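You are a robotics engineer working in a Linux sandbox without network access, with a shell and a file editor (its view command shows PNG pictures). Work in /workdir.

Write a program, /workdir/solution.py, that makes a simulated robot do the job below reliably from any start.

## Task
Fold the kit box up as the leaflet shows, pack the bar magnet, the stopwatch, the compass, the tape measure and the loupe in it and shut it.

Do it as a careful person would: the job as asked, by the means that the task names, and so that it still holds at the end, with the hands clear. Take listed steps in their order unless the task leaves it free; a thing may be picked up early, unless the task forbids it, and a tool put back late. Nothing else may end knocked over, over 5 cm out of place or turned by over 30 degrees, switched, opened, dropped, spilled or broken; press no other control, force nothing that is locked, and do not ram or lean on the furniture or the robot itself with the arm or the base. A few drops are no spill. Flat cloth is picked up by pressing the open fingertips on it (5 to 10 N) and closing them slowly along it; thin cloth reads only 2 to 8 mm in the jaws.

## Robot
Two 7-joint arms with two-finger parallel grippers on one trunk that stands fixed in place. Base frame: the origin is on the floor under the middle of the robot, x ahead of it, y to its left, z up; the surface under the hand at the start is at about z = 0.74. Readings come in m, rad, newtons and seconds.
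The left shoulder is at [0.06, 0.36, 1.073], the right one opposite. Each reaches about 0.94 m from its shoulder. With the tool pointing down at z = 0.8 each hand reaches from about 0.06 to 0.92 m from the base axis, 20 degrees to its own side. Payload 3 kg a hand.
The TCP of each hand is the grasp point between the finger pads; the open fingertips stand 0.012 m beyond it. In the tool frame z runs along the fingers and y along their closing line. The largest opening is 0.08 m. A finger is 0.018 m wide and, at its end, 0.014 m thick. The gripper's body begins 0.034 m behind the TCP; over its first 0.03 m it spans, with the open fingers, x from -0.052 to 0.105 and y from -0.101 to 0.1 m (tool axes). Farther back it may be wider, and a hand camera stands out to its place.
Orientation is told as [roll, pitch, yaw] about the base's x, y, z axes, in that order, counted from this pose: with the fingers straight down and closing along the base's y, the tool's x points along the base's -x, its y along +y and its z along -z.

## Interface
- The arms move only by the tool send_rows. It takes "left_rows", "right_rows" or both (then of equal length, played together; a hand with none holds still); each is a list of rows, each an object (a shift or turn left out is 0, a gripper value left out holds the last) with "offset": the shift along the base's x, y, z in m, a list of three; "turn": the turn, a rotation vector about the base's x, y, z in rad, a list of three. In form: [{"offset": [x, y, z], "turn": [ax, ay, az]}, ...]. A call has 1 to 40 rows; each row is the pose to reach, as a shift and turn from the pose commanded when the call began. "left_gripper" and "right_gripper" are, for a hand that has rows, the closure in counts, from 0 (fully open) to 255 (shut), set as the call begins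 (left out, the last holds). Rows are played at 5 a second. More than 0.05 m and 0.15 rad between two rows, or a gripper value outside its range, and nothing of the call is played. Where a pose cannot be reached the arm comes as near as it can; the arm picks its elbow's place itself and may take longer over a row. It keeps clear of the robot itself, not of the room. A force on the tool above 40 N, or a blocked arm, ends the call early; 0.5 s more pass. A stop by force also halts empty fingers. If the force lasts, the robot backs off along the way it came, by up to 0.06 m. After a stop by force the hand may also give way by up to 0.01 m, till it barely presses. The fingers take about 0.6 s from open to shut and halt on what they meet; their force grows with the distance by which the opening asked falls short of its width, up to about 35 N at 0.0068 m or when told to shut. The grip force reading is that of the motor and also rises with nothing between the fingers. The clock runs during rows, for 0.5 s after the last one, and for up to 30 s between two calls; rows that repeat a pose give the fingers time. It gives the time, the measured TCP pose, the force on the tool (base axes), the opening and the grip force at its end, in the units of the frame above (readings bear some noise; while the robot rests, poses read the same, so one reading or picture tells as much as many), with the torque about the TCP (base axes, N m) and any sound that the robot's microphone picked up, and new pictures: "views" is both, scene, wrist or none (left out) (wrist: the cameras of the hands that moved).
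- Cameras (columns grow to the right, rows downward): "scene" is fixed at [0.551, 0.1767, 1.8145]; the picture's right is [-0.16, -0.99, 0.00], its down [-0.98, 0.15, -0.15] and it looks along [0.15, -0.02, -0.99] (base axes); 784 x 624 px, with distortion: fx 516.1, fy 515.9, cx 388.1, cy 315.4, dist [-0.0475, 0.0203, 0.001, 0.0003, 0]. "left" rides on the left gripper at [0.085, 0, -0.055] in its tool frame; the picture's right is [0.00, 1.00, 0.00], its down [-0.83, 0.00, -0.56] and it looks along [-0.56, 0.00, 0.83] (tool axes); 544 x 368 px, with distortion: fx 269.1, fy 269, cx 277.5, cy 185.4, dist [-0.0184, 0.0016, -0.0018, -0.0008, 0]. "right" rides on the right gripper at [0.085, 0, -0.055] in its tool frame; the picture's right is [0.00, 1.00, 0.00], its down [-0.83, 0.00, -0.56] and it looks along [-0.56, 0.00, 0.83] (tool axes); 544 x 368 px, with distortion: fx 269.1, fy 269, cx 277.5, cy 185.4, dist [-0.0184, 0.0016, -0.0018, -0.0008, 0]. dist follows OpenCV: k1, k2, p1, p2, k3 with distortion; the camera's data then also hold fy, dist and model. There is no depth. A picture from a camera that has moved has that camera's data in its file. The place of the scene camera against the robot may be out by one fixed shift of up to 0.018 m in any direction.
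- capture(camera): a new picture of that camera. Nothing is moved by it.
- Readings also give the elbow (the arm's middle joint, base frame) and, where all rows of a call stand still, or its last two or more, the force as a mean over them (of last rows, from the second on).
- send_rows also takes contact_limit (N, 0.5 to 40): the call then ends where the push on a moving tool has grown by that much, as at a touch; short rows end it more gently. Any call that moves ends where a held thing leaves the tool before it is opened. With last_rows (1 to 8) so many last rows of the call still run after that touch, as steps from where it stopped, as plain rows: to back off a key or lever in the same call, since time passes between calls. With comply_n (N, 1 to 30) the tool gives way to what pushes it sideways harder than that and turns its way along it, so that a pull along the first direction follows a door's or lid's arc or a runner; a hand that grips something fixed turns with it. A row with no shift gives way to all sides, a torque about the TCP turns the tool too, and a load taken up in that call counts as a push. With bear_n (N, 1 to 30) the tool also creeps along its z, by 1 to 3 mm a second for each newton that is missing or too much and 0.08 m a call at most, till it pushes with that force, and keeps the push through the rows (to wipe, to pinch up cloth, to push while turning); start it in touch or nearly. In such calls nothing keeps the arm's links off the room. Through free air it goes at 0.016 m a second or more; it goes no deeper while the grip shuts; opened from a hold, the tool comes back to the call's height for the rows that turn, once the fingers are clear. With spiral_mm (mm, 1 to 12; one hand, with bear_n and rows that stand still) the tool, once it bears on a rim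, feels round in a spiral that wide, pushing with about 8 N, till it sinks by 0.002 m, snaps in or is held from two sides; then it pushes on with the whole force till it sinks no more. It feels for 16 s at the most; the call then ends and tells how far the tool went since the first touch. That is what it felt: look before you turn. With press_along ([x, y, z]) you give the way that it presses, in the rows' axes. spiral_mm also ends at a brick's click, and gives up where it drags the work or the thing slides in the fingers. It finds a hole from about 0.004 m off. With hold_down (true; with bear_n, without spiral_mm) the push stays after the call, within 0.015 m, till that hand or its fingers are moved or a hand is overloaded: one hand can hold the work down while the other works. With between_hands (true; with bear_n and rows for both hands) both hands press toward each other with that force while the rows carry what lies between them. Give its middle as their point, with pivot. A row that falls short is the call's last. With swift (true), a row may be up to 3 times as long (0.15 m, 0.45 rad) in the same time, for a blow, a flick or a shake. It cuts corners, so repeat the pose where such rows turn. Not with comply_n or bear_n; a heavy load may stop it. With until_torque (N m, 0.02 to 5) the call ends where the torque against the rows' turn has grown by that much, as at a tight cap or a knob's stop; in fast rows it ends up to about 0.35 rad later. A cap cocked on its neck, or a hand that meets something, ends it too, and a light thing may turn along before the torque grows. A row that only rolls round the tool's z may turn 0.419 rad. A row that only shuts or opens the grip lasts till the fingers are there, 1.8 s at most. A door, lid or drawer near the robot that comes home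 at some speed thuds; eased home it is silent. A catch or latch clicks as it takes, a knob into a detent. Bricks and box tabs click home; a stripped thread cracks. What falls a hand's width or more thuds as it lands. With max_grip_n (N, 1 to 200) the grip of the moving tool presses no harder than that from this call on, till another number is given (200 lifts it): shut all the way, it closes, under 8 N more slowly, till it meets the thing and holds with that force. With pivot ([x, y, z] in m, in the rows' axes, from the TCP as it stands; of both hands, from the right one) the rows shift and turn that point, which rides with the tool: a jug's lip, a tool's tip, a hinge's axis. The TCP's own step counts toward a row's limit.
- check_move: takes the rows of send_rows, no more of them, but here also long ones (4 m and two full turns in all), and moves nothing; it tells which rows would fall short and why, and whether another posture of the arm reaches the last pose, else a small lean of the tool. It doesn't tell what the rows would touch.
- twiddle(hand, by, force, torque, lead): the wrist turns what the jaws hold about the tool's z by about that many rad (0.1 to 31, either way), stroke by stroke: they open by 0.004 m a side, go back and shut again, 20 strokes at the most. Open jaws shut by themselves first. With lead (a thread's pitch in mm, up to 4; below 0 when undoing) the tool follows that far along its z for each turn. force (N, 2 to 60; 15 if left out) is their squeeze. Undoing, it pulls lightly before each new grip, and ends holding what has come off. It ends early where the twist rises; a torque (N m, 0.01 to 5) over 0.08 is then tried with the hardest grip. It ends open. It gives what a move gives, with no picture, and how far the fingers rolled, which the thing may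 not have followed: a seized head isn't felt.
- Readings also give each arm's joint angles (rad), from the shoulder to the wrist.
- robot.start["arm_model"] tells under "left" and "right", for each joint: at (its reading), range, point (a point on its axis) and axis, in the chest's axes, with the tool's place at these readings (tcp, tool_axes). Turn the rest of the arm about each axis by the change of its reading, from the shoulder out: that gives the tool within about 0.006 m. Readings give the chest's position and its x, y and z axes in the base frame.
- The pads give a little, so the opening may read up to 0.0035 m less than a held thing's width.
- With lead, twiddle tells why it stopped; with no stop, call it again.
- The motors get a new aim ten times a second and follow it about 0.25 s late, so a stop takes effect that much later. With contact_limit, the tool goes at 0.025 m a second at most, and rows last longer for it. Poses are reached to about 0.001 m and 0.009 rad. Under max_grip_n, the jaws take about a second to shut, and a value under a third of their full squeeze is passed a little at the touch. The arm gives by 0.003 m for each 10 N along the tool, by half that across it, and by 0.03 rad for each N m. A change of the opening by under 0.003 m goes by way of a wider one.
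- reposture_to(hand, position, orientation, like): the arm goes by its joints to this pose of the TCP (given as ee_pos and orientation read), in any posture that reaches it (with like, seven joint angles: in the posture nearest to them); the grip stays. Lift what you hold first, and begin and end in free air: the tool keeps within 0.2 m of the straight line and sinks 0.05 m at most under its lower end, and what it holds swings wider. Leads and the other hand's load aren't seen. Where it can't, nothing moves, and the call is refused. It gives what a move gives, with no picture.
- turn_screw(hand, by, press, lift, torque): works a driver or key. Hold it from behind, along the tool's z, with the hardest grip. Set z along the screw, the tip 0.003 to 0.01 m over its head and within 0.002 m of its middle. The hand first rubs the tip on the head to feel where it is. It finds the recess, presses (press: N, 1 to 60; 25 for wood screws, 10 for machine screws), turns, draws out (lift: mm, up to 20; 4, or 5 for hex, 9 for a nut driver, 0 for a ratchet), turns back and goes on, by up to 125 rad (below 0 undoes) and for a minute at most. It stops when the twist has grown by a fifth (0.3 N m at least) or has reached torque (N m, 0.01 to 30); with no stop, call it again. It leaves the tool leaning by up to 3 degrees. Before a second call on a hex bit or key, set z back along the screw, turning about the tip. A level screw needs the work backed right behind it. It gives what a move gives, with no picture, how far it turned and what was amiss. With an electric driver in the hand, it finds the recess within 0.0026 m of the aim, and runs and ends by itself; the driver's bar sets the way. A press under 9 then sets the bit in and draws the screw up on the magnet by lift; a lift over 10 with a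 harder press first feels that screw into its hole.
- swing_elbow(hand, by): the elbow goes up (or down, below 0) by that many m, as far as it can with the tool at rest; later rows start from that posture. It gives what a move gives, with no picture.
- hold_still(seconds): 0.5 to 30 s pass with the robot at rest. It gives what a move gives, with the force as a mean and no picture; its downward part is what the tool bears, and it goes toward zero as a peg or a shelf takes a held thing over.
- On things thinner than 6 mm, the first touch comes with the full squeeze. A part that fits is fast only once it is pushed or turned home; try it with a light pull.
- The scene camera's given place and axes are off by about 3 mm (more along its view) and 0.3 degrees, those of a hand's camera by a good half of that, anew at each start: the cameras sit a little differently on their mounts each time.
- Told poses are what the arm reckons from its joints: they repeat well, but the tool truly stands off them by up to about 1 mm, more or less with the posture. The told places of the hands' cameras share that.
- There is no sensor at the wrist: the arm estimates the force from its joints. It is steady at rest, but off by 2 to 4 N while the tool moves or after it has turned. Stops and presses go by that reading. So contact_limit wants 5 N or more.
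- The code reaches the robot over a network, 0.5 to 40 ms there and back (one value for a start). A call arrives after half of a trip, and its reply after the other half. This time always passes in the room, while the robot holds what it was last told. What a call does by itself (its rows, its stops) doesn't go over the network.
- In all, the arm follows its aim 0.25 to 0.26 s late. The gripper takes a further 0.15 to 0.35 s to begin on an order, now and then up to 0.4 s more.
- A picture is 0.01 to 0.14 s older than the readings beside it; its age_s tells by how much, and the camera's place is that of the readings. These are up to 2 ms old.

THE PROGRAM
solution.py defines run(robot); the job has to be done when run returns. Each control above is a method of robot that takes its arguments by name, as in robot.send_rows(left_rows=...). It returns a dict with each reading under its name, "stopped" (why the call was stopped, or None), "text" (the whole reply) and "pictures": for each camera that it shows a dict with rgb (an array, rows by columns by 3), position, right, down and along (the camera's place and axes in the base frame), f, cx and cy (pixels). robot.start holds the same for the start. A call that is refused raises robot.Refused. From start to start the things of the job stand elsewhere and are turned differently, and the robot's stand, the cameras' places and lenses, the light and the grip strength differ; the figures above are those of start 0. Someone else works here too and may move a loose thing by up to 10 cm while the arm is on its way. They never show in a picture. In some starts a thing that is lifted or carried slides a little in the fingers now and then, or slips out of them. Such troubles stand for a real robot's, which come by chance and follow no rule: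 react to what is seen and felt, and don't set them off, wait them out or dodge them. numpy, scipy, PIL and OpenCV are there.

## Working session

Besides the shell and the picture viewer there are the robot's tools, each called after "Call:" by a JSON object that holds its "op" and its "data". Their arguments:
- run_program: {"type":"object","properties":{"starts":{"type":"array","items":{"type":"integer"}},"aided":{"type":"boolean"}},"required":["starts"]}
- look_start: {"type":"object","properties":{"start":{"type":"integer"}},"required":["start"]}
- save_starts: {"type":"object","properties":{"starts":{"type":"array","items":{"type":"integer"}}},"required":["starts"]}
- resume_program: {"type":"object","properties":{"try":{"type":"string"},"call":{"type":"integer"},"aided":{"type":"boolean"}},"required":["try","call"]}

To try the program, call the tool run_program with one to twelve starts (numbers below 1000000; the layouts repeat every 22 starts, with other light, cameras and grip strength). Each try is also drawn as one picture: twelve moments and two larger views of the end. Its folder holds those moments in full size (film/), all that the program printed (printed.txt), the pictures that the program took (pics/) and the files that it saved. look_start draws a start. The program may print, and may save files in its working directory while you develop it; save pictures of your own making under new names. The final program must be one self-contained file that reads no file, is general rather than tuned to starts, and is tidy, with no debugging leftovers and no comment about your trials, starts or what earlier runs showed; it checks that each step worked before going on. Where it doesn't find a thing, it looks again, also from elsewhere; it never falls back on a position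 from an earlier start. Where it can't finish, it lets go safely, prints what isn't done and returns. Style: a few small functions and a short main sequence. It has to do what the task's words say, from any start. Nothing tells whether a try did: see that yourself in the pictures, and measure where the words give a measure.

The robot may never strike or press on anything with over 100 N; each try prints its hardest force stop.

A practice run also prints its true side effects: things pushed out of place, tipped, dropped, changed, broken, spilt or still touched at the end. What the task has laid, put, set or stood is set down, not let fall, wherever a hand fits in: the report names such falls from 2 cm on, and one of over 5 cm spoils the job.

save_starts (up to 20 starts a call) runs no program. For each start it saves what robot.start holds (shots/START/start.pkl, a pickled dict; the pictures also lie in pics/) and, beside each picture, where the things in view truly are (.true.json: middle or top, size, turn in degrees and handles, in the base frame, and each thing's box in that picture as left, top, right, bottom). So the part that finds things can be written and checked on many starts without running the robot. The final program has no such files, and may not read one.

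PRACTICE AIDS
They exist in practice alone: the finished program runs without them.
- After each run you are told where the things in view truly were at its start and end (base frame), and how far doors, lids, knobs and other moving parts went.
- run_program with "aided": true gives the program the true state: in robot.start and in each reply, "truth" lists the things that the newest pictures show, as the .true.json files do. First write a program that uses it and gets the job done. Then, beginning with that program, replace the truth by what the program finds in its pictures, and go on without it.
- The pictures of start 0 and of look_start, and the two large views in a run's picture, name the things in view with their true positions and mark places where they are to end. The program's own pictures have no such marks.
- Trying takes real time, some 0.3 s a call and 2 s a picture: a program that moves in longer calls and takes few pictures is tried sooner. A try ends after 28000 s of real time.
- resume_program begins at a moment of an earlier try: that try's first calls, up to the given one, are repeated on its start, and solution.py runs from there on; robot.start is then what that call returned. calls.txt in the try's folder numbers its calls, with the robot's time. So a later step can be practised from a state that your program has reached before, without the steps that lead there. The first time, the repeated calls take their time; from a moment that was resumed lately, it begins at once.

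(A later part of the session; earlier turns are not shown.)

```bash
cd /workdir && wc -l src/*.py && cat src/a_head.py src/b_model.py src/c_see.py
```

```text
   52 src/a_head.py
   74 src/b_model.py
  205 src/c_see.py
  145 src/d_move.py
  135 src/e_plan.py
  147 src/f_pack.py
  319 src/g_fold.py
   50 src/h_run.py
 1127 total
"""Fold the kit box, pack the five things in it and shut it.

Lengths are in mm and angles in degrees. The room frame is the base frame lowered onto
the table top. The box frame has its origin in the middle of the box's floor, with X away
from the robot and Y toward the front wall, which lies on the robot's left.
"""
from collections import namedtuple
from contextlib import suppress
from functools import partial
from itertools import product, takewhile

import cv2
import numpy as np
from scipy.optimize import minimize
from scipy.spatial.transform import Rotation

TABLE_Z = 740
HANDS = ('left', 'right')
SIDE = {'left': 1, 'right': -1}
X, Y, Z = np.eye(3)
ROOM = np.zeros(3)
TRIES = 3


class Trouble(Exception):
    """A step did not work."""


def vec(*parts):
    return np.array(parts, float)


def turn(axis, angle):
    return cv2.Rodrigues(axis * np.radians(angle))[0]


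def ray(angle, zero=X, quarter=Y):
    """The direction that lies at this angle from `zero` toward `quarter`."""
    return zero * np.cos(np.radians(angle)) + quarter * np.sin(np.radians(angle))


def wrap(angle, period):
    return (angle + period / 2) % period - period / 2


def place(frame, points):
    """Points of a frame (x, y, yaw) on the table, in the room."""
    return points @ turn(Z, frame[2]).T + vec(frame[0], frame[1], 0)


def unplace(frame, points):
    return (points - vec(frame[0], frame[1], 0)) @ turn(Z, frame[2])


# ---------------------------------------------------------------- the box and the things

def make_panels():
    """name: (parent, a point of its crease, direction away from it, corners) on the flat blank."""
    def strip(*edge):
        return list(edge) + [(-x, y) for x, y in edge[::-1]]

    panels = {
        'floor': (None, (0, 0), Y, strip((86.6, -81.5), (86.6, 81.5))),
        'front': ('floor', (0, 81.5), Y, strip((88, 81.5), (88, 132.5))),
        'top': ('front', (0, 132.5), Y, strip((86, 132.5), (86, 139.4))),
        'inner': ('top', (0, 139.4), Y, strip((85, 139.4), (82, 188.5))),
        'back': ('floor', (0, -81.5), -Y, strip((88, -81.5), (88, -132.8))),
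        'lid': ('back', (0, -132.8), -Y, strip((82, -132.8), (82, -285.6))),
        'flap': ('lid', (0, -285.6), -Y, strip((77, -285.6), (66, -329)))}
    wing = [(8, 0), (16, 17), (26, 26), (38, 34), (55, 42), (130, 42), (146, 0)]
    side = [(86.6, -78.3), (138.2, -78.3), (138.2, 78.3), (86.6, 78.3)]
    ear = [(89.5, 78.3), (136.3, 78.3), (136.3, 117), (127, 136.5), (89.5, 136.5)]
    for s, end in ((1, 'far'), (-1, 'near')):
        panels[end + ' wing'] = ('lid', (s * 82, 0), s * X, [(s * (82 + h), -132.8 - a) for a, h in wing])
        panels[end + ' side'] = ('floor', (s * 86.6, 0), s * X, [(s * x, y) for x, y in side])
        for t, which in ((1, 'front'), (-1, 'back')):
            panels[f'{end} {which} ear'] = (end + ' side', (0, t * 78.3), t * Y, [(s * x, t * y) for x, y in ear])
    return {name: (parent, vec(*crease, 1.5), np.cross(out, Z), np.c_[corners, [1.5] * len(corners)])
            for name, (parent, crease, out, corners) in panels.items()}


PANELS = make_panels()
CONTENTS = np.array(list(product((-84, 84), (-78, 74), (3, 25))))


def box_faces(frame, folds):
    """(corners, normal) of each panel in the room, with the creases folded by `folds`."""
    moves, faces = {None: (turn(Z, frame[2]), vec(frame[0], frame[1], 0))}, {}
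    for name, (parent, crease, axis, corners) in PANELS.items():
        R, shift = moves[parent]
        fold = turn(axis, folds.get(name, 0))
        R, shift = moves[name] = R @ fold, shift + R @ (crease - fold @ crease)
        faces[name] = corners @ R.T + shift, R[:, 2]
    return faces


# tint: None for a thing known by its white dial. A thing's spot is (x, y, direction of its
# width). grips: directions of the jaws, counted from there. slot: its spot in the box.
Thing = namedtuple('Thing', 'tint width length height grips slot')
ANY_WAY = range(-90, 90, 15)
THINGS = {
    'bar magnet': Thing((0.99, -0.06), 18, 72, 16, [0], (-48, -36, 31)),
    'stopwatch': Thing(None, 50, None, 17, range(-45, 46, 15), (6, -5, 82)),
    'compass': Thing(None, 45, None, 17, ANY_WAY, (52, 23, 97)),
    'tape measure': Thing((0.25, -1.24), 48, None, 18, ANY_WAY, (-33, 37, 17)),
    'loupe': Thing((-0.5, -0.34), 34, 34, 22, [0, 90], (41, -51, 1))}
CROWN = np.array([(x, -y, 0) for x in (-4, 4) for y in (28, 34)])


def rim(name, inset=0):
    """Points round the foot of a thing, about its own middle."""
    thing = THINGS[name]
    if thing.length is None:
        return np.array([ray(a) * (thing.width / 2 - inset) for a in range(0, 360, 15)])
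    corners = np.array([(1, 1, 0), (-1, 1, 0), (-1, -1, 0), (1, -1, 0)]) * (thing.width / 2, thing.length / 2, 0)
    return np.linspace(corners, np.roll(corners, 1, 0), 6, endpoint=False).reshape(-1, 3)


def footprint(name):
    return np.r_[rim(name), CROWN] if name == 'stopwatch' else rim(name)


def in_box(frame, spot):
    return bool(np.all(np.abs(unplace(frame, vec(*spot[:2], 0))) < 76))




# ---------------------------------------------------------------- seeing

RIM = 6                         # width of the table's wooden rim
CARD_TINT = (0.20, -0.26)       # log(red / green) and log(blue / green), against the grey table
FINGER = np.array([(x, y, z) for z, w, out in ((2, 12, 58), (-46, 16, 74)) for x in (-w, w) for y in (35, out)])


class View:
    """An undistorted hand-camera picture, with its colours taken against the table's grey."""

    def __init__(self, picture, pose, mount):
        lens = np.array([[picture['f'], 0, picture['cx']], [0, picture['fy'], picture['cy']], [0, 0, 1]])
        tip, R = pose
        self.eye = vec(*picture['position']) * 1000 - TABLE_Z * Z + R @ mount
        self.matrix = lens @ np.array([picture[k] for k in ('right', 'down', 'along')])
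        rgb = cv2.undistort(picture['rgb'].astype(np.float32) + 5, lens, vec(*picture['dist']))
        clear = (rgb.min(2) >= 5).astype(np.uint8)
        for s in (1, -1):
            cv2.fillConvexPoly(clear, cv2.convexHull(self.pixels(tip + FINGER * (1, s, 1) @ R.T).astype(np.int32)), 0)
        self.clear = cv2.erode(clear, np.ones((5, 5))) > 0
        log = np.log(cv2.GaussianBlur(rgb, (0, 0), 0.8) + 1e-3)
        colour = np.dstack([log[..., 0] - log[..., 1], log[..., 2] - log[..., 1], log[..., 1]])
        rows, cols = np.indices(clear.shape)
        rays = np.dstack([cols, rows, np.ones(clear.shape)]) @ np.linalg.inv(self.matrix).T
        self.ground = self.eye + rays * (self.eye[2] / np.maximum(-rays[..., 2:], 1e-3))
        seen = colour[self.clear & (np.linalg.norm(self.ground - self.eye, axis=2) < 3 * self.eye[2])]
        warmth = seen[:, 0] - seen[:, 1]
        self.colour = colour - np.median(seen[warmth < np.percentile(warmth, 12) + 0.2], axis=0)

    def pixels(self, points):
        p = (points - self.eye) @ self.matrix.T
        return p[..., :2] / np.maximum(p[..., 2:], 1)

    def like(self, tint, deeper=1.0):
        """From 1 where a pixel has this tint, or one up to `deeper` times as strong, down to -1."""
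        tint = vec(*tint)
        strength = np.clip(self.colour[..., :2] @ tint / (tint @ tint), 1, deeper)
        off = np.linalg.norm(self.colour[..., :2] - strength[..., None] * tint, axis=2) / np.linalg.norm(tint)
        return (np.clip(2 - 4 * off, -1, 1) * self.clear).astype(np.float32)

    def card(self, edge):
        """Card against the table, in light or shade; against the wooden floor, in full light only."""
        lit = np.minimum(self.like(CARD_TINT), np.clip(4 + 10 * self.colour[..., 2], -1, 1))
        return np.where(self.ground[..., 0] > edge + RIM + 4, self.like(CARD_TINT, 1.6), lit * 0.4 * self.clear).astype(np.float32)

    def white(self):
        """Colourless and brighter than its surroundings."""
        light = self.colour[..., 2]
        around = cv2.medianBlur(np.clip(128 + 80 * light, 0, 255).astype(np.uint8), 151) / 80 - 1.6
        grey = 3 - 16 * np.linalg.norm(self.colour[..., :2], axis=2)
        white = np.clip(np.minimum(10 * (light - around) - 2.3, grey), -1, 1) * self.clear
        return cv2.morphologyEx(white.astype(np.float32), cv2.MORPH_CLOSE, np.ones((3, 3)))

    def sample(self, layer, points):
        """The values of a layer of the picture at these points; 0 where they are out of sight."""
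        where = self.pixels(points).astype(np.float32)
        return cv2.remap(layer.astype(np.float32), where[..., 0], where[..., 1], cv2.INTER_LINEAR)

    def cover(self, shapes):
        """The pixels that these convex shapes cover."""
        mask = np.zeros(self.clear.shape, np.uint8)
        for corners in shapes:
            cv2.fillConvexPoly(mask, cv2.convexHull((self.pixels(corners) * 16).astype(np.int32)), 1, shift=4)
        return mask


def climb(score, start, steps):
    """The best of `score` near `start`, by trying ever smaller steps."""
    now, best = vec(*start), score(start)
    for size in (8, 4, 2, 1, 0.5):
        better = True
        while better:
            better = False
            for step in np.r_[np.diag(steps), -np.diag(steps)] * size:
                while (value := score(now + step)) > best:
                    now, best, better = now + step, value, True
    return now, best


def polish(score, start, steps):
    """Go on from there in directions that change several values at once."""
    simplex = start + 8 * np.r_[[0 * start], np.diag(steps)]
    return minimize(lambda at: -score(at), start, method='Nelder-Mead', options={'initial_simplex': simplex, 'xatol': 0.2, 'fatol': 5}).x


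def box_cover(view, frame, folds):
    faces = box_faces(frame, folds).values()
    return view.cover([corners + 1.5 * normal * np.sign(normal @ (view.eye - corners[0])) for corners, normal in faces])


def agreement(views, edge, frame, folds):
    """How well the box's outline agrees with the card seen over the table, up to 1. Things may lie in the box."""
    right = total = 0
    for view in views:
        card = view.card(edge) * (view.ground[..., 0] > edge + RIM + 4)
        card = np.where(view.cover([place(frame, CONTENTS)]), np.maximum(card, 0), card)
        mask = box_cover(view, frame, folds)
        halo = cv2.dilate(mask, np.ones((61, 61))) - mask
        right += (card * mask).sum() - (np.maximum(card, 0) * halo).sum()
        total += (np.abs(card) * mask).sum()
    return right / max(total, 5000)


def fit_box(views, edge, frame, folds, free=()):
    """Lay the box's outline on the card in the views: its frame, its folds and how well it fits.

    The `free` creases are measured too; where the views cannot tell, they stay as given.
    """
    cards = [view.card(edge) for view in views]
    given = vec(*(folds.get(name, 0) for name in free))

    def state(guess):
        return guess[:3], {**folds, **dict(zip(free, guess[3:]))}

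    def score(guess):
        covered = sum(card.ravel() @ box_cover(view, *state(guess)).ravel() for card, view in zip(cards, views))
        return covered - np.abs(guess[3:] - given).sum()

    steps = [1, 1, 0.3] + [1.5] * len(free)
    guess = np.r_[climb(lambda at: score(np.r_[at, given]), frame, steps[:3])[0], given]
    for _ in range(1 + bool(free)):
        scan = [np.r_[guess[:3], angles] for angles in product(range(0, 91, 15), repeat=len(free))]
        guess = polish(score, climb(score, max([guess] + scan, key=score), steps)[0], steps)
    return *state(guess), agreement(views, edge, *state(guess))


def find_box(views, edge, folds, free=(), near=None):
    """The best fit of the box: `near` this frame if it fits well there, else anywhere on the table."""
    starts = [vec(edge + 150, y, yaw) for yaw in (0, -40, 40) for y in (50, 150, -50)]
    fits = []
    for start in starts if near is None else [near] + starts:
        fits.append(fit_box(views, edge, start, folds, free))
        if fits[-1][2] > 0.92:
            break
    return max(fits, key=lambda fit: fit[2])


def find_edge(views):
    """x of the table's front edge: its wooden rim ends where the grey top begins."""
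    xs = np.arange(450, 650, 0.5)
    points = np.stack(np.meshgrid(xs, np.arange(-450, 450, 5.0), [0.0], indexing='ij'), -1)[:, :, 0]
    warm = sum(view.sample(view.clear & (view.colour[..., 0] - view.colour[..., 1] > 0.25), points) for view in views)
    seen = sum(view.sample(view.clear, points) for view in views)
    wood = xs[(warm.sum(1) > 0.8 * seen.sum(1)) & (seen.sum(1) > 60)]
    return wood.max() - RIM if len(wood) else None


def thing_cover(view, name, spot, floor):
    """The pixels that show a thing's tint, or its dial."""
    thing = THINGS[name]
    if thing.tint is None:
        return view.cover([place(spot, rim(name, inset=3) + (floor + thing.height - 1) * Z)])
    return view.cover([place(spot, np.r_[rim(name), rim(name) + thing.height * Z] + floor * Z)])


def read_dial(view, middle):
    """Whose dial this is, by the brass round it, and the way in which its red hand points."""
    dial = middle + np.array([[r * ray(a) for r in range(6, 26)] for a in range(0, 360, 3)])
    red, blue = (view.sample(view.colour[..., i], dial) for i in (0, 1))
    brass = np.percentile((-blue - 1.3 * red)[:, 13:].max(1), 75) > 0.1
    return 'compass' if brass else 'stopwatch', 3 * red[:, :12].mean(1).argmax()


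def sightings(view, name, frame):
    """(how well it fits, spot) for each patch of the view that may be this thing."""
    thing = THINGS[name]
    layer = view.like(thing.tint, 1.3) if thing.tint else view.white()
    for patch in cv2.findContours((layer > 0).astype(np.uint8), cv2.RETR_LIST, cv2.CHAIN_APPROX_NONE)[0]:
        hull = cv2.convexHull(patch)
        if cv2.contourArea(hull) < 60:
            continue
        shadow = cv2.moments(view.ground[hull[..., 1], hull[..., 0], :2].astype(np.float32))
        sight = vec(shadow['m10'], shadow['m01'], 0) / max(shadow['m00'], 1) - view.eye
        level = thing.height / 2 if thing.tint else thing.height - 1
        floor = 3 * in_box(frame, view.eye + sight * (1 - level / view.eye[2]))
        x, y, z = view.eye + sight * (1 - (floor + level) / view.eye[2])
        size = thing_cover(view, name, (x, y, 0), floor).sum()
        if abs(y) > 560 or not 480 < x < 1080 or not 0.4 * size < cv2.contourArea(hull) < 1.6 * size:
            continue
        if thing.tint:
            filled = cv2.fillConvexPoly(layer.copy(), hull, 1).ravel()
            spot, _ = max((climb(lambda at: filled @ thing_cover(view, name, at, floor).ravel(), (x, y, a), [1, 1, 2])
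                           for a in (range(0, 180, 30) if thing.length else [0])), key=lambda found: found[1])
        else:
            owner, pointer = read_dial(view, vec(x, y, z))
            spot = vec(x, y, pointer + 90)
            if owner != name:
                continue
        mask = thing_cover(view, name, spot, floor)
        halo = cv2.dilate(mask, np.ones((3, 3)), iterations=3 + int(np.sqrt(size) / 6)) - cv2.dilate(mask, np.ones((5, 5)))
        yield ((layer > 0) * mask).sum() / max(size, mask.sum()) - ((layer > 0) * halo).sum() / halo.sum(), spot


def find_things(views, frame, names):
    """name: spot of each of these things that the views show."""
    spots = {}
    for name in names:
        found = [pair for view in views for pair in sightings(view, name, frame) if pair[0] > 0.4]
        if found:
            spots[name] = max(found, key=lambda pair: pair[0])[1]
    return spots
```

```bash
cd /workdir && cat src/d_move.py src/e_plan.py
```

```text
# ---------------------------------------------------------------- moving
# A pose is the point between the fingertips and a lean: (x, y, z, yaw, roll, pitch). With no
# lean the fingers point down, the jaws lie along Y and the camera is on the robot's side.

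DOWNWARD = np.diag([-1.0, 1, -1])
OPEN = 80


def axes(lean):
    return turn(Y, lean[2]) @ turn(X, lean[1]) @ turn(Z, lean[0]) @ DOWNWARD


def lean_of(hand, R):
    """The lean with these tool axes, its yaw within the range of that wrist."""
    yaw, roll, pitch = Rotation.from_matrix(R @ DOWNWARD).as_euler('zxy', degrees=True)
    return wrap(yaw + 60 * SIDE[hand], 360) - 60 * SIDE[hand], roll, pitch


def pose(tip, lean):
    return np.r_[tip, lean].astype(float)


def above(at, rise):
    return at + vec(0, 0, rise, 0, 0, 0)


def level(at, height):
    return above(at, height - at[2])


def backed(at, length):
    """The pose that lies this far back along the fingers."""
    return pose(at[:3] - length * axes(at[3:])[:, 2], at[3:])


def counts(gap):
    return int(round(255 * (1 - min(gap, OPEN) / OPEN)))


class Hands:
    """The two hands. Poses are given in `frame`; a move that ends early raises Trouble."""

    def __init__(self, robot):
        self.robot, self.reply = robot, robot.start
        self.frame = ROOM
        self.mount = {hand: np.zeros(3) for hand in HANDS}
        self.clicks = 0

    def tool(self, hand):
        """The fingertips' place and the tool's axes in the room."""
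        R = Rotation.from_euler('xyz', self.reply[hand + '_orientation']).as_matrix() @ DOWNWARD
        return vec(*self.reply[hand + '_ee_pos']) * 1000 - TABLE_Z * Z + 12 * R[:, 2], R

    def pose(self, hand):
        tip, R = self.tool(hand)
        return pose(unplace(self.frame, tip), lean_of(hand, turn(Z, -self.frame[2]) @ R))

    def gap(self, hand):
        return self.reply[hand + '_finger_gap'] * 1000

    def row(self, hand, at):
        tip, R = self.tool(hand)
        goal = turn(Z, self.frame[2]) @ axes(at[3:])
        offset = place(self.frame, at[:3]) - tip - 12 * (goal[:, 2] - R[:, 2])
        return {'offset': (offset / 1000).tolist(), 'turn': Rotation.from_matrix(goal @ R.T).as_rotvec().tolist()}

    def send(self, **call):
        self.reply = self.robot.send_rows(**call)
        text = self.reply['text']
        self.clicks += sum(line.count('click') for line in text.splitlines() if line.startswith('heard'))
        return self.reply['stopped'] or ('out of reach' in text and 'a pose is out of reach')

    def play(self, paths, step=40, **options):
        """Take the hands through their poses together, by `step` mm a row at most."""
        corners = np.array([[self.pose(hand), *path] for hand, path in paths.items()]).swapaxes(0, 1)
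        poses, spin = [], min(0.75 * step, 7.5)
        for a, b in zip(corners, corners[1:]):
            rows = max(np.linalg.norm((b - a)[:, :3], axis=1).max() / step, np.abs(b - a)[:, 3:].sum(1).max() / spin, 1)
            poses += list(np.linspace(a, b, int(np.ceil(rows)) + 1)[1:])
        while poses:
            batch = list(takewhile(lambda at: np.abs(at - poses[0])[:, 3].max() < 140, poses[:40]))
            poses = poses[len(batch):]
            stop = self.send(**{hand + '_rows': [self.row(hand, at[i]) for at in batch] for i, hand in enumerate(paths)}, **options)
            if stop and 'contact_limit' in options:
                return
            if stop:
                raise Trouble(stop)

    def move(self, hand, *path, gap=None, **options):
        if gap is not None:
            options[hand + '_gripper'] = counts(gap)
        self.play({hand: path}, **options)

    def grip(self, hand, gap, force=200):
        """Open or shut the jaws where they are; the opening that they come to."""
        self.send(**{hand + '_rows': [{'offset': [0, 0, 0]}] * 3, hand + '_gripper': counts(gap)}, max_grip_n=force)
        return self.gap(hand)

    def lift(self, hand, rise):
        self.move(hand, *(above(self.pose(hand), z) for z in (2, 5, 10, rise)))

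    def feel(self, hand, at, step=0.8, limit=5):
        """Go to this pose, or till the hand meets something; how far short it stays."""
        self.move(hand, at, step=step, contact_limit=limit)
        return np.linalg.norm((self.pose(hand) - at)[:3])

    def bear(self, hand, force, *path, step=10):
        """Push down with this force along the path, and keep pushing till the hand is moved."""
        self.move(hand, *path, *[path[-1] if path else self.pose(hand)] * 5, step=step,
                  bear_n=force, press_along=[0, 0, -1], hold_down=True)

    def press(self, hand, at, force):
        """Set the fingertips on card that lies on the table and hold it down."""
        start = level(at, 9 + 9 * np.sin(np.radians(abs(at[4]))))
        self.move(hand, above(start, 25), above(start, 6), start)
        self.feel(hand, above(start, -10))
        self.bear(hand, force)

    def wait(self, seconds):
        self.reply = self.robot.hold_still(seconds=seconds)

    def views(self, *hands):
        self.wait(0.5)
        return [View(self.robot.capture(camera=hand)['pictures'][hand], self.tool(hand), self.mount[hand]) for hand in hands]

    def withdraw(self, left):
        """Draw both hands back, the left one to this pose in the room and the right one to its mirror image."""
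        self.frame = ROOM
        ends = {'left': left, 'right': left * (1, -1, 1, -1, -1, 1)}
        self.play({hand: [backed(self.pose(hand), max(210 - self.pose(hand)[2], 0)), ends[hand]] for hand in HANDS},
                  left_gripper=0, right_gripper=0)

    def come_free(self):
        """Let go of any card and take the hands apart and off the walls, one at a time and each as far as it can."""
        self.frame = ROOM
        for hand in HANDS:
            if self.gap(hand) < 30:
                self.grip(hand, 34)
        for hand in HANDS * 2:
            at = self.pose(hand)
            clear = backed(at, max(130 - at[2], 0))
            with suppress(Trouble):
                self.move(hand, clear, np.r_[clear[0], 190 * SIDE[hand], clear[2:]], step=15)


# ---------------------------------------------------------------- keeping track and keeping clear

CELL, CORNER, GRID = 2, vec(380, -620, 0), (380, 620, 90)
AT_EDGE, INWARD = 42, 110       # how far the middle of the box stands from the edge for folding and for packing
OVER_EDGE = [pose((594, 195, 243), (0, 0, 25)), pose((640, 240, 320), (0, 0, 20))]
OVER_TABLE = [pose((590, 250, 340), (0, 0, 0)), pose((720, 195, 280), (0, 0, 0)), pose((620, 320, 260), (0, 0, 15))]


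def cells(points):
    return np.clip((points - CORNER) / CELL + 0.5, 0, np.subtract(GRID, 1)).astype(np.int32)


def find_clutter(views, edge, shapes):
    """A map of the heights of what else stands about: it is taken to rise steeply behind any line that `shapes` don't explain."""
    points = np.moveaxis(np.indices(GRID[:2] + (1,))[..., 0], 0, -1) * CELL + CORNER
    marks = np.zeros(GRID[:2], np.uint8)
    for view in views:
        lines = np.hypot(*np.gradient(cv2.GaussianBlur(view.colour[..., 2], (0, 0), 1))) > 0.025
        lines &= (cv2.dilate(view.cover(shapes), np.ones((21, 21))) | cv2.dilate(np.uint8(~view.clear), np.ones((7, 7)))) == 0
        _, labels, stats, _ = cv2.connectedComponentsWithStats(lines.astype(np.uint8))
        long = stats[:, 2:4].max(axis=1) > 70
        marks |= (view.sample(lines & long[labels], points) > 0.5) & (points[..., 0] > edge + 25)
    behind = np.maximum.accumulate(cv2.morphologyEx(marks, cv2.MORPH_CLOSE, np.ones((21, 41))), axis=0)
    return np.minimum(2 * CELL * behind.cumsum(axis=0), 250).astype(np.uint8)


class Space:
    """The free room round things that stand on the table, height by height."""

    def __init__(self, shapes, heights=0):
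        for corners in shapes:
            foot = cv2.convexHull(cells(corners)[:, [1, 0]].copy())
            heights = np.maximum(heights, cv2.fillConvexPoly(np.zeros(GRID[:2], np.uint8), foot, int(corners[:, 2].max() + 1.5)))
        self.levels = np.array([CELL * np.minimum(cv2.distanceTransform((heights <= z).astype(np.uint8), cv2.DIST_L2, 5), 50)
                                for z in range(0, GRID[2] * CELL, CELL)], np.uint8)

    def room(self, points):
        """How far it is, sideways, from each point to something that reaches higher."""
        x, y, z = cells(points).T
        return self.levels[z, x, y].astype(float)

    def crowding(self, points, margin):
        return (np.maximum(margin - self.room(points), 0) ** 2).sum()


class Rig(Hands):
    """The hands and what they have seen: the table's edge, the box, the things and the clutter."""

    def __init__(self, robot):
        super().__init__(robot)
        self.edge = self.box = self.clutter = None
        self.folds, self.spots = {}, {}

    def see_box(self, views, free):
        """Measure the box's frame and these creases; whether the box was found."""
        frame, folds, fit = find_box(views, self.edge, self.folds, free, near=self.box)
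        if fit >= 0.75:
            self.box, self.folds = frame, folds
        return fit >= 0.75

    def look(self, *free):
        """Look at the box by the table's edge. Poses are then given in its frame."""
        for lookout in OVER_EDGE + OVER_TABLE:
            self.withdraw(lookout)
            if self.see_box(self.views(*HANDS), free):
                self.frame = self.box
                return
        raise Trouble('the box is not in sight')

    def survey(self, *wanted):
        """Look over the table till the box and the wanted things are found. Poses are then given in the room."""
        spots = {}
        for lookout in OVER_TABLE + OVER_EDGE:
            self.withdraw(lookout)
            views = self.views(*HANDS)
            if self.see_box(views, ()):
                spots = {**find_things(views, self.box, THINGS), **spots}
                if all(name in spots for name in wanted):
                    self.spots.update(spots)
                    return
        raise Trouble('not in sight: ' + (', '.join(name for name in wanted if name not in spots) or 'the box'))

    def shapes(self, skip=None):
        things = [place(spot, np.r_[footprint(name), footprint(name) + (THINGS[name].height + 3) * Z])
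                  for name, spot in self.spots.items() if name != skip]
        return things + [corners for corners, _ in box_faces(self.box, self.folds).values()]

    def space(self, name, taboo=()):
        """The free room for handling a thing; `taboo` are places where it must not be left."""
        return Space(self.shapes(skip=name) + list(taboo), self.clutter)

    def edge_at(self, y):
        """X of the table's edge at this Y of the box frame."""
        return (self.edge - place(self.box, y * Y)[0]) / np.cos(np.radians(self.box[2]))

    def work_frame(self, inward):
        return vec(self.edge + inward, 40, 0)


def calibrate(rig, hand):
    """Find how far a hand's camera sits off its told place: that error turns round with the hand."""
    middle, seen = vec(0, 90 * SIDE[hand] - 30, 0), []
    rig.frame = rig.box
    for yaw in vec(45, -135) * SIDE[hand]:
        rig.move(hand, pose(middle - 65 * ray(yaw) + 240 * Z, (yaw, 0, 0)))
        seen.append(place(fit_box(rig.views(hand), rig.edge, rig.box, rig.folds)[0], middle))
    if np.linalg.norm(seen[0] - seen[1]) < 16:
        rig.mount[hand] += (seen[0] - seen[1]) / 2 @ rig.tool(hand)[1]
    rig.withdraw(OVER_TABLE[0])


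def get_bearings(rig):
    """Bring the arms into a posture with the elbows in, and find the table's edge, the box and the things."""
    for hand in HANDS:
        tcp = OVER_TABLE[0][:3] * (1, SIDE[hand], 1) + (TABLE_Z + 12) * Z
        rig.reply = rig.robot.reposture_to(hand=hand, position=(tcp / 1000).tolist(), orientation=[0, 0, 0],
                                           like=[0.1, -0.03, 0.1, 2.05, 0, 1.12, 0.2])
    for lookout in OVER_TABLE[:1] + OVER_EDGE:
        rig.withdraw(lookout)
        views = rig.views(*HANDS)
        rig.edge = find_edge(views)
        if rig.edge:
            break
    else:
        raise Trouble("the table's edge is not in sight")
    rig.box = find_box(views, rig.edge, rig.folds)[0]
    for hand in HANDS:
        calibrate(rig, hand)
    views = rig.views(*HANDS)
    rig.edge = find_edge(views) or rig.edge
    rig.survey(*THINGS)
    rig.clutter = find_clutter(views, rig.edge, rig.shapes())
    return True
```

```bash
cd /workdir && cat src/g_fold.py src/h_run.py
```

```text
# ---------------------------------------------------------------- folding

class Stroke(namedtuple('Stroke', 'hand crease out length lean')):
    """How one finger of the open hand swings a panel, from behind its rim, round its crease."""

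    def at(self, angle, slack=-2, depth=12):
        R = axes(self.lean)
        with_pad = abs(R[:, 1] @ self.out) > 0.5
        push = R[:, int(with_pad)] * -np.sign(R[:, int(with_pad)] @ self.out)
        along = ray(angle, self.out, Z)
        edge = vec(*self.crease, 2.5) + self.length * along + 1.5 * ray(angle - 90, self.out, Z)
        touch = edge + depth * (R[:, 2] if along @ push < 0 else -along) - slack * push
        return pose(touch + (40 * push if with_pad else 47 * R[:, 1] - 9 * push), self.lean)

    def hover(self, rig, angle=0):
        rig.move(self.hand, above(self.at(angle, 10, 16), 120), gap=OPEN)

    def get_behind(self, rig, angle=0):
        start = self.at(angle, 10, 16)
        rig.move(self.hand, above(backed(start, 65), 60), backed(start, 65), gap=OPEN)
        rig.move(self.hand, start, step=15)

    def bend(self, rig, first, last, seconds=5, step=5):
        """Bend the crease past where it is to stay, hold it there and ease it back."""
        rig.move(self.hand, *(self.at(angle) for angle in np.arange(first, last + 1, 5)), step=step)
        rig.wait(seconds)
        rest = last / 2 - 5
        rig.move(self.hand, *(self.at(angle, 3) for angle in np.arange(last - 5, rest, -10)),
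                 self.at(rest, 6), self.at(rest, 8, -15), step=2 * step)
        rig.lift(self.hand, 60)


FAR_SIDE = Stroke('left', (86.6, 35), X, 51.6, (-90, -10, 22))
NEAR_SIDE = Stroke('left', (-86.6, 35), -X, 51.6, (-90, -10, -20))
FRONT = Stroke('left', (-71, 81.5), Y, 106, (0, -20, 0))
BACK = Stroke('right', (-61, -81.5), -Y, 204, (90, 24, 0))
FAR_WING = Stroke('right', (82, -250), X, 42, (90, 14, 22))
NEAR_WING = Stroke('right', (-82, -254), -X, 42, (90, 24, -20))
FLAP = Stroke('right', (-61, -285.6), -Y, 43.4, (90, 24, 0))
ON_FLOOR = pose((0, -102, 0), (0, 0, 4))
ON_FRONT = pose((0, 163, 0), (-90, -10, 0))
ON_LID = pose((5, -176, 0), (90, -36, 0))
BY_FAR_SIDE = pose((86.6, 28, 31), (-90, -12, 0))


def hold_down(rig, hand, at, force=22, gap=OPEN):
    rig.move(hand, level(at, 110), gap=gap)
    rig.press(hand, at, force)


def measure(rig, tolerance, expected):
    """Whether these creases are folded about as far as expected."""
    rig.folds.update(expected)
    rig.look(*expected)
    rig.folds.update({name: min(rig.folds[name], angle + 3) for name, angle in expected.items()})
    return all(rig.folds[name] > angle - tolerance for name, angle in expected.items())


def stands_at(rig, inward):
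    return bool(np.all(np.abs(rig.box - rig.work_frame(inward)) < (6, 12, 1.5)))


def slide_to_edge(rig):
    """Slide the blank under two fingertips till its near side overhangs the table's edge."""
    rig.look()
    if stands_at(rig, AT_EDGE):
        return True
    hold_down(rig, 'right', ON_FLOOR - (0, 0, 0, 0, 0, 12), 15)
    held = rig.pose('right')
    rig.frame = rig.work_frame(AT_EDGE)
    rig.bear('right', 15, held, step=7)
    rig.lift('right', 40)
    rig.box = rig.frame
    return False


def rock(rig, hand, pivot, angle, force):
    start = rig.pose(hand)
    rig.bear(hand, force, *(pose(pivot + turn(Y, a) @ (start[:3] - pivot), start[3:] + (0, 0, a))
                            for a in np.linspace(0, angle, 11)))


def seesaw(rig, holder, at, stroke):
    """Rock the blank over the table's edge, so that the stroke's finger gets under a panel on its far side."""
    pivot = vec(rig.edge_at(at[1]), at[1], 0)
    stroke.hover(rig)
    hold_down(rig, holder, pose(pivot + 24 * X, at[3:]), 12)
    rock(rig, holder, pivot, -9.5, 12)
    closing = axes(stroke.lean)[:, 1]
    under = [pose(vec(*stroke.crease, z) + (stroke.length + out) * X - 40 * closing * np.sign(closing[0]), stroke.lean)
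             for out, z in ((9, 40), (9, 6), (-11, 6))]
    rig.move(stroke.hand, under[0])
    rig.move(stroke.hand, *under[1:], step=8)
    rock(rig, holder, pivot, 10.5, 22)


def fold_far_side(rig):
    if rig.folds.get('far side', 0) < 25:
        if not stands_at(rig, AT_EDGE):
            insist(rig, slide_to_edge, 6)
        seesaw(rig, 'right', pose((0, -55, 0), (90, 16, 0)), FAR_SIDE)
        FAR_SIDE.bend(rig, 20, 80, seconds=0.5)
        rig.lift('right', 70)
        rig.folds['far side'] = 38
    hold_down(rig, 'right', ON_FLOOR)
    FAR_SIDE.get_behind(rig, rig.folds['far side'] - 5)
    FAR_SIDE.bend(rig, rig.folds['far side'], 135)
    return measure(rig, 12, {'far side': 77})


def fold_near_side(rig):
    hold_down(rig, 'right', ON_FLOOR)
    NEAR_SIDE.get_behind(rig, rig.folds.get('near side', 0) * 0.8)
    NEAR_SIDE.bend(rig, 0, 140)
    return measure(rig, 12, {'near side': 76})


def fold_ear(rig, hand, sx, sy):
    """Swing an ear in with a finger's corner, then pinch it against its side so that it stays square."""
    def corner(angle):
        lean = (-90 * sy, -8 * sy, sx * np.interp(angle, (25, 70), (18, 0)))
        touch = vec(sx * 91, sy * 78.3, 20) + 1.5 * ray(angle, sx * X, sy * Y) + 47 * ray(angle + 90, sx * X, sy * Y)
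        return pose(touch + axes(lean) @ (9, -28 * sx * sy, 0), lean)

    def beside(x, y, z=24):
        return pose((sx * x, sy * y, z), (-90 * sy, -8 * sy, 0))

    rig.move(hand, level(corner(-18), 100), gap=56)
    rig.move(hand, corner(-18), step=25)
    rig.move(hand, *map(corner, [*range(-10, 101, 10), 100, 100, 100, 100]), step=7)
    rig.move(hand, beside(30, 108), beside(45, 130), beside(84, 130), step=20)
    rig.move(hand, beside(84, 70), beside(78, 50), step=7)
    rig.grip(hand, 19)
    rig.wait(4)
    rig.grip(hand, 56)
    rig.move(hand, beside(84, 70), beside(84, 92), beside(84, 92, 100), step=15)


def fold_ears(rig, which):
    hand, holder, at, sy = ('left', 'right', ON_FLOOR, 1) if which == 'front' else ('right', 'left', ON_FRONT, -1)
    ears = {f'near {which} ear': -1, f'far {which} ear': 1}
    hold_down(rig, holder, at, 24)
    for name, sx in ears.items():
        if rig.folds.get(name, 0) < 65:
            fold_ear(rig, hand, sx, sy)
    return measure(rig, 25, dict.fromkeys(ears, 90))


def grip_wall(rig, hand, at, goal, approach=0):
    """Pinch a wall of the box and set the box down in the frame `goal` by it."""
    rig.move(hand, level(at + approach, 100), gap=46)
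    rig.move(hand, at + approach, at, step=20)
    if not 1 < rig.grip(hand, 0) < 14:
        raise Trouble('the grip on the wall missed')
    rig.box = rig.frame = goal
    rig.move(hand, at, step=8)


def release_wall(rig, hand):
    rig.grip(hand, 40)
    rig.lift(hand, 90)


def fold_front(rig):
    """Raise the front wall, roll its inner wall over the ears and press the tabs into their slots."""
    def hook(y, z, roll=20):
        return pose(vec(40, y, z) + 27 * axes((0, -roll, 0))[:, 1], (0, -roll, 0))

    def arc(y, z, radius, angles):
        return [hook(*(vec(y, z, 0) + radius * ray(angle))[:2]) for angle in angles]

    grip_wall(rig, 'right', pose((-86.6, -45, 28), (90, 20, 0)), rig.work_frame(AT_EDGE), vec(-5, 0, 0, 0, 0, 0))
    if rig.folds.get('front', 0) < 25:
        FRONT.get_behind(rig)
        FRONT.bend(rig, 0, 80, seconds=1, step=10)
    rig.move('left', hook(192, 140), hook(192, 52), gap=40)
    rig.move('left', *arc(81.5, 2.5, 92, range(30, 91, 10)), step=10)
    rig.move('left', *arc(77, 55, 39, range(100, 171, 10)), step=4)
    release_wall(rig, 'right')
    rig.move('left', hook(39, 45, 14), hook(40, 33, 6), hook(41, 22, 0), step=4)
    for z in (17, 16, 13):
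        rig.move('left', *[pose((40, 70, z), (0, 0, 0))] * 4, gap=26, step=4)
        rig.move('left', *[pose((40, 77, z), (0, 0, 0))] * 8, gap=0, step=4)
        if rig.gap('left') < 11:
            break
    pinched = rig.gap('left') < 11
    rig.grip('left', 30)
    rig.lift('left', 70)
    if pinched:
        rig.grip('left', 0)
        rig.move('left', pose((30, 77, 62), (0, 0, 0)), step=10)
        rig.feel('left', pose((30, 77, 50), (0, 0, 0)))
        for force in (12, 12, 28, 28):
            rig.bear('left', force)
        rig.lift('left', 40)
    rig.folds.update(top=90, inner=90)
    return measure(rig, 12, dict.fromkeys(('front', 'far side', 'near side'), 89)) and pinched and rig.clicks > 0


def raise_lid(rig, last, seconds):
    """Hold the box by its far side at the table's edge, and bend the back wall up by the lid's rim."""
    stroke = BACK._replace(length=BACK.length + 43.4 * (rig.folds.get('flap', 0) < 45))
    angle = rig.folds.get('back', 0)
    grip_wall(rig, 'left', BY_FAR_SIDE, rig.work_frame(AT_EDGE))
    stroke.get_behind(rig, max(angle - 5, 0))
    stroke.bend(rig, max(angle, 0), last, seconds, step=12)


def crease_back(rig):
    """Crease the back wall upright, then lay it and the lid down again to have them flat for their own creases."""
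    raise_lid(rig, 90, seconds=0.5)
    flat = pose((0, -190, 0), (0, 0, 0))
    rig.move('right', level(rig.pose('right'), 250), pose((0, -150, 250), (0, 0, 0)), pose((0, -150, 170), (0, 0, 0)))
    rig.move('right', level(flat, 34), step=12)
    rig.press('right', flat, 15)
    rig.wait(5)
    rig.lift('right', 90)
    release_wall(rig, 'left')
    rig.folds.update(back=10, lid=0)
    rig.look('back')
    return rig.folds['back'] < 25


def set_box(rig, goal):
    grip_wall(rig, 'left', BY_FAR_SIDE, goal)
    release_wall(rig, 'left')


def reach_lid(rig):
    """Take the left hand over the box to the lid, with the box by the edge and the right hand out of its way."""
    if not stands_at(rig, AT_EDGE):
        set_box(rig, rig.work_frame(AT_EDGE))
    FAR_WING.hover(rig)
    rig.move('left', pose((0, -60, 160), ON_LID[3:]))


def fold_far_wing(rig):
    reach_lid(rig)
    angle = rig.folds.get('far wing', 0)
    if angle < 30:
        seesaw(rig, 'left', ON_LID, FAR_WING)
    else:
        hold_down(rig, 'left', ON_LID - (20, 0, 0, 0, 0, 0), gap=50)
        FAR_WING.get_behind(rig, angle - 10)
    FAR_WING.bend(rig, max(angle, 25), 145)
    return measure(rig, 10, {'far wing': 84})


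def fold_near_wing_and_flap(rig):
    reach_lid(rig)
    hold_down(rig, 'left', ON_LID, 25, gap=50)
    for name, stroke, last in (('near wing', NEAR_WING, 145), ('flap', FLAP, 135)):
        angle = rig.folds.get(name, 0)
        if angle < last / 2:
            rig.move('right', level(rig.pose('right'), 120))
            stroke.get_behind(rig, angle * 0.8)
            stroke.bend(rig, angle, last)
    return measure(rig, 10, {'near wing': 83, 'flap': 77})


def bring_inward(rig):
    """Set the box wholly on the table for packing."""
    set_box(rig, rig.work_frame(INWARD))
    rig.look('back')
    return rig.box[0] > rig.edge + 95


def stand_lid(rig):
    rig.look('back')
    raise_lid(rig, 90, seconds=1)
    rig.box = rig.frame = rig.work_frame(INWARD)
    rig.move('left', BY_FAR_SIDE, step=8)
    release_wall(rig, 'left')
    rig.folds.update(back=40, lid=0)
    rig.look('back')
    return rig.folds['back'] > 26


def on_lid(angle, back=90):
    """The right hand with its front finger on the lid and its rear finger behind the back wall."""
    lean = (0, 32, 0)
    R = axes(lean)
    crease = vec(0, -81.5, 2.5) + 51.3 * ray(back, -Y, Z) + 1.5 * ray(angle - 90, -Y, Z)
    if angle < 58:
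        return pose(crease + 152.8 * ray(angle, -Y, Z) + R @ (0, -54, 16), lean)
    if angle < 148:
        return pose(crease + np.interp(angle, (58, 80, 112, 148), (137, 130, 130, 91)) * ray(angle, -Y, Z) - 54 * R[:, 1], lean)
    y, slope = 80 * R[1, 1] - 83.5, np.radians(180 - angle)
    return pose(vec(0, y, 53.8 + (y + 81.5) * np.tan(slope) + 1.5 / np.cos(slope)) - 40 * R[:, 1], lean)


def on_flap(y, z):
    lean = (-90, -35, 0)
    return pose(vec(0, y, z) + 9 * axes(lean)[:, 0], lean)


def shut_lid(rig):
    """Swing the lid over with the right hand. The left one backs the box, then guides the flap in behind the front wall."""
    if not stands_at(rig, INWARD):
        set_box(rig, rig.work_frame(INWARD))
    start = on_lid(25, 25) - (0, 20, 0, 0, 0, 0)
    rig.play({'left': [on_flap(125, 130), on_flap(100, 47)], 'right': [above(start, 150), start]})
    rig.move('left', on_flap(84, 47), step=5)
    rig.move('right', *(on_lid(angle, angle) for angle in range(25, 91, 5)), step=20)
    rig.move('right', *map(on_lid, range(93, 130, 3)), step=10)
    rig.move('left', on_flap(130, 110), step=20)
    rig.move('right', *map(on_lid, [*range(132, 153, 3), 152]), step=10)
    rig.move('left', on_flap(110, 110), on_flap(82, 108), step=20)
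    rig.move('left', on_flap(72, 104), on_flap(58, 97), step=3)
    rig.play({'left': [on_flap(64, 70)], 'right': [on_lid(165)]}, step=3)
    rig.play({'left': [on_flap(67, 70)], 'right': [on_lid(168)]}, step=1.5)
    rig.move('left', on_flap(76, 72), on_flap(130, 90), step=10)
    rig.move('right', on_lid(180), step=1.5)
    rig.wait(6)
    rig.move('right', *(rig.pose('right') + (0, -y, z, 0, 0, 0) for y, z in ((4, 4), (20, 40), (60, 120))), step=8)
    rig.wait(5)
    return measure(rig, 8, {'back': 88, 'lid': 91})


# ---------------------------------------------------------------- the job

def insist(rig, step, tries):
    """Repeat a step till it finds its work done."""
    upset = False
    for _ in range(tries):
        try:
            if upset and rig.box is not None:
                rig.come_free()
                rig.look()
            upset = False
            if step(rig):
                return
        except Trouble as trouble:
            print(trouble)
            upset = True
    raise Trouble(f'it did not work in {tries} tries')


STEPS = [
    ('find the box and the things', get_bearings, 2),
    ('clear a place for the folding', clear_work_place, 9),
    ("slide the blank to the table's edge", slide_to_edge, 8),
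    ('fold the far side up', fold_far_side, TRIES),
    ('fold the near side up', fold_near_side, TRIES),
    ('fold the front ears in', partial(fold_ears, which='front'), TRIES),
    ('fold the back ears in', partial(fold_ears, which='back'), TRIES),
    ('fold the front wall over the ears', fold_front, TRIES),
    ('crease the back wall', crease_back, TRIES),
    ('fold the far wing in', fold_far_wing, TRIES),
    ('fold the near wing and the flap in', fold_near_wing_and_flap, TRIES),
    ('set the box wholly on the table', bring_inward, TRIES),
    *((f'pack the {name}', partial(pack, name=name), 8) for name in THINGS),
    ('stand the lid up', stand_lid, TRIES),
    ('shut the lid', shut_lid, TRIES)]


def run(robot):
    rig = Rig(robot)
    for done, (what, step, tries) in enumerate(STEPS):
        try:
            insist(rig, step, tries)
        except (Trouble, robot.Refused) as trouble:
            print(f'Could not {what}: {trouble}.')
            print('Not done:', '; '.join(what for what, *_ in STEPS[done:]))
            with suppress(Trouble, robot.Refused):
                rig.come_free()
                rig.withdraw(OVER_TABLE[0])
            return
    print('The box is folded, packed and shut.')
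```

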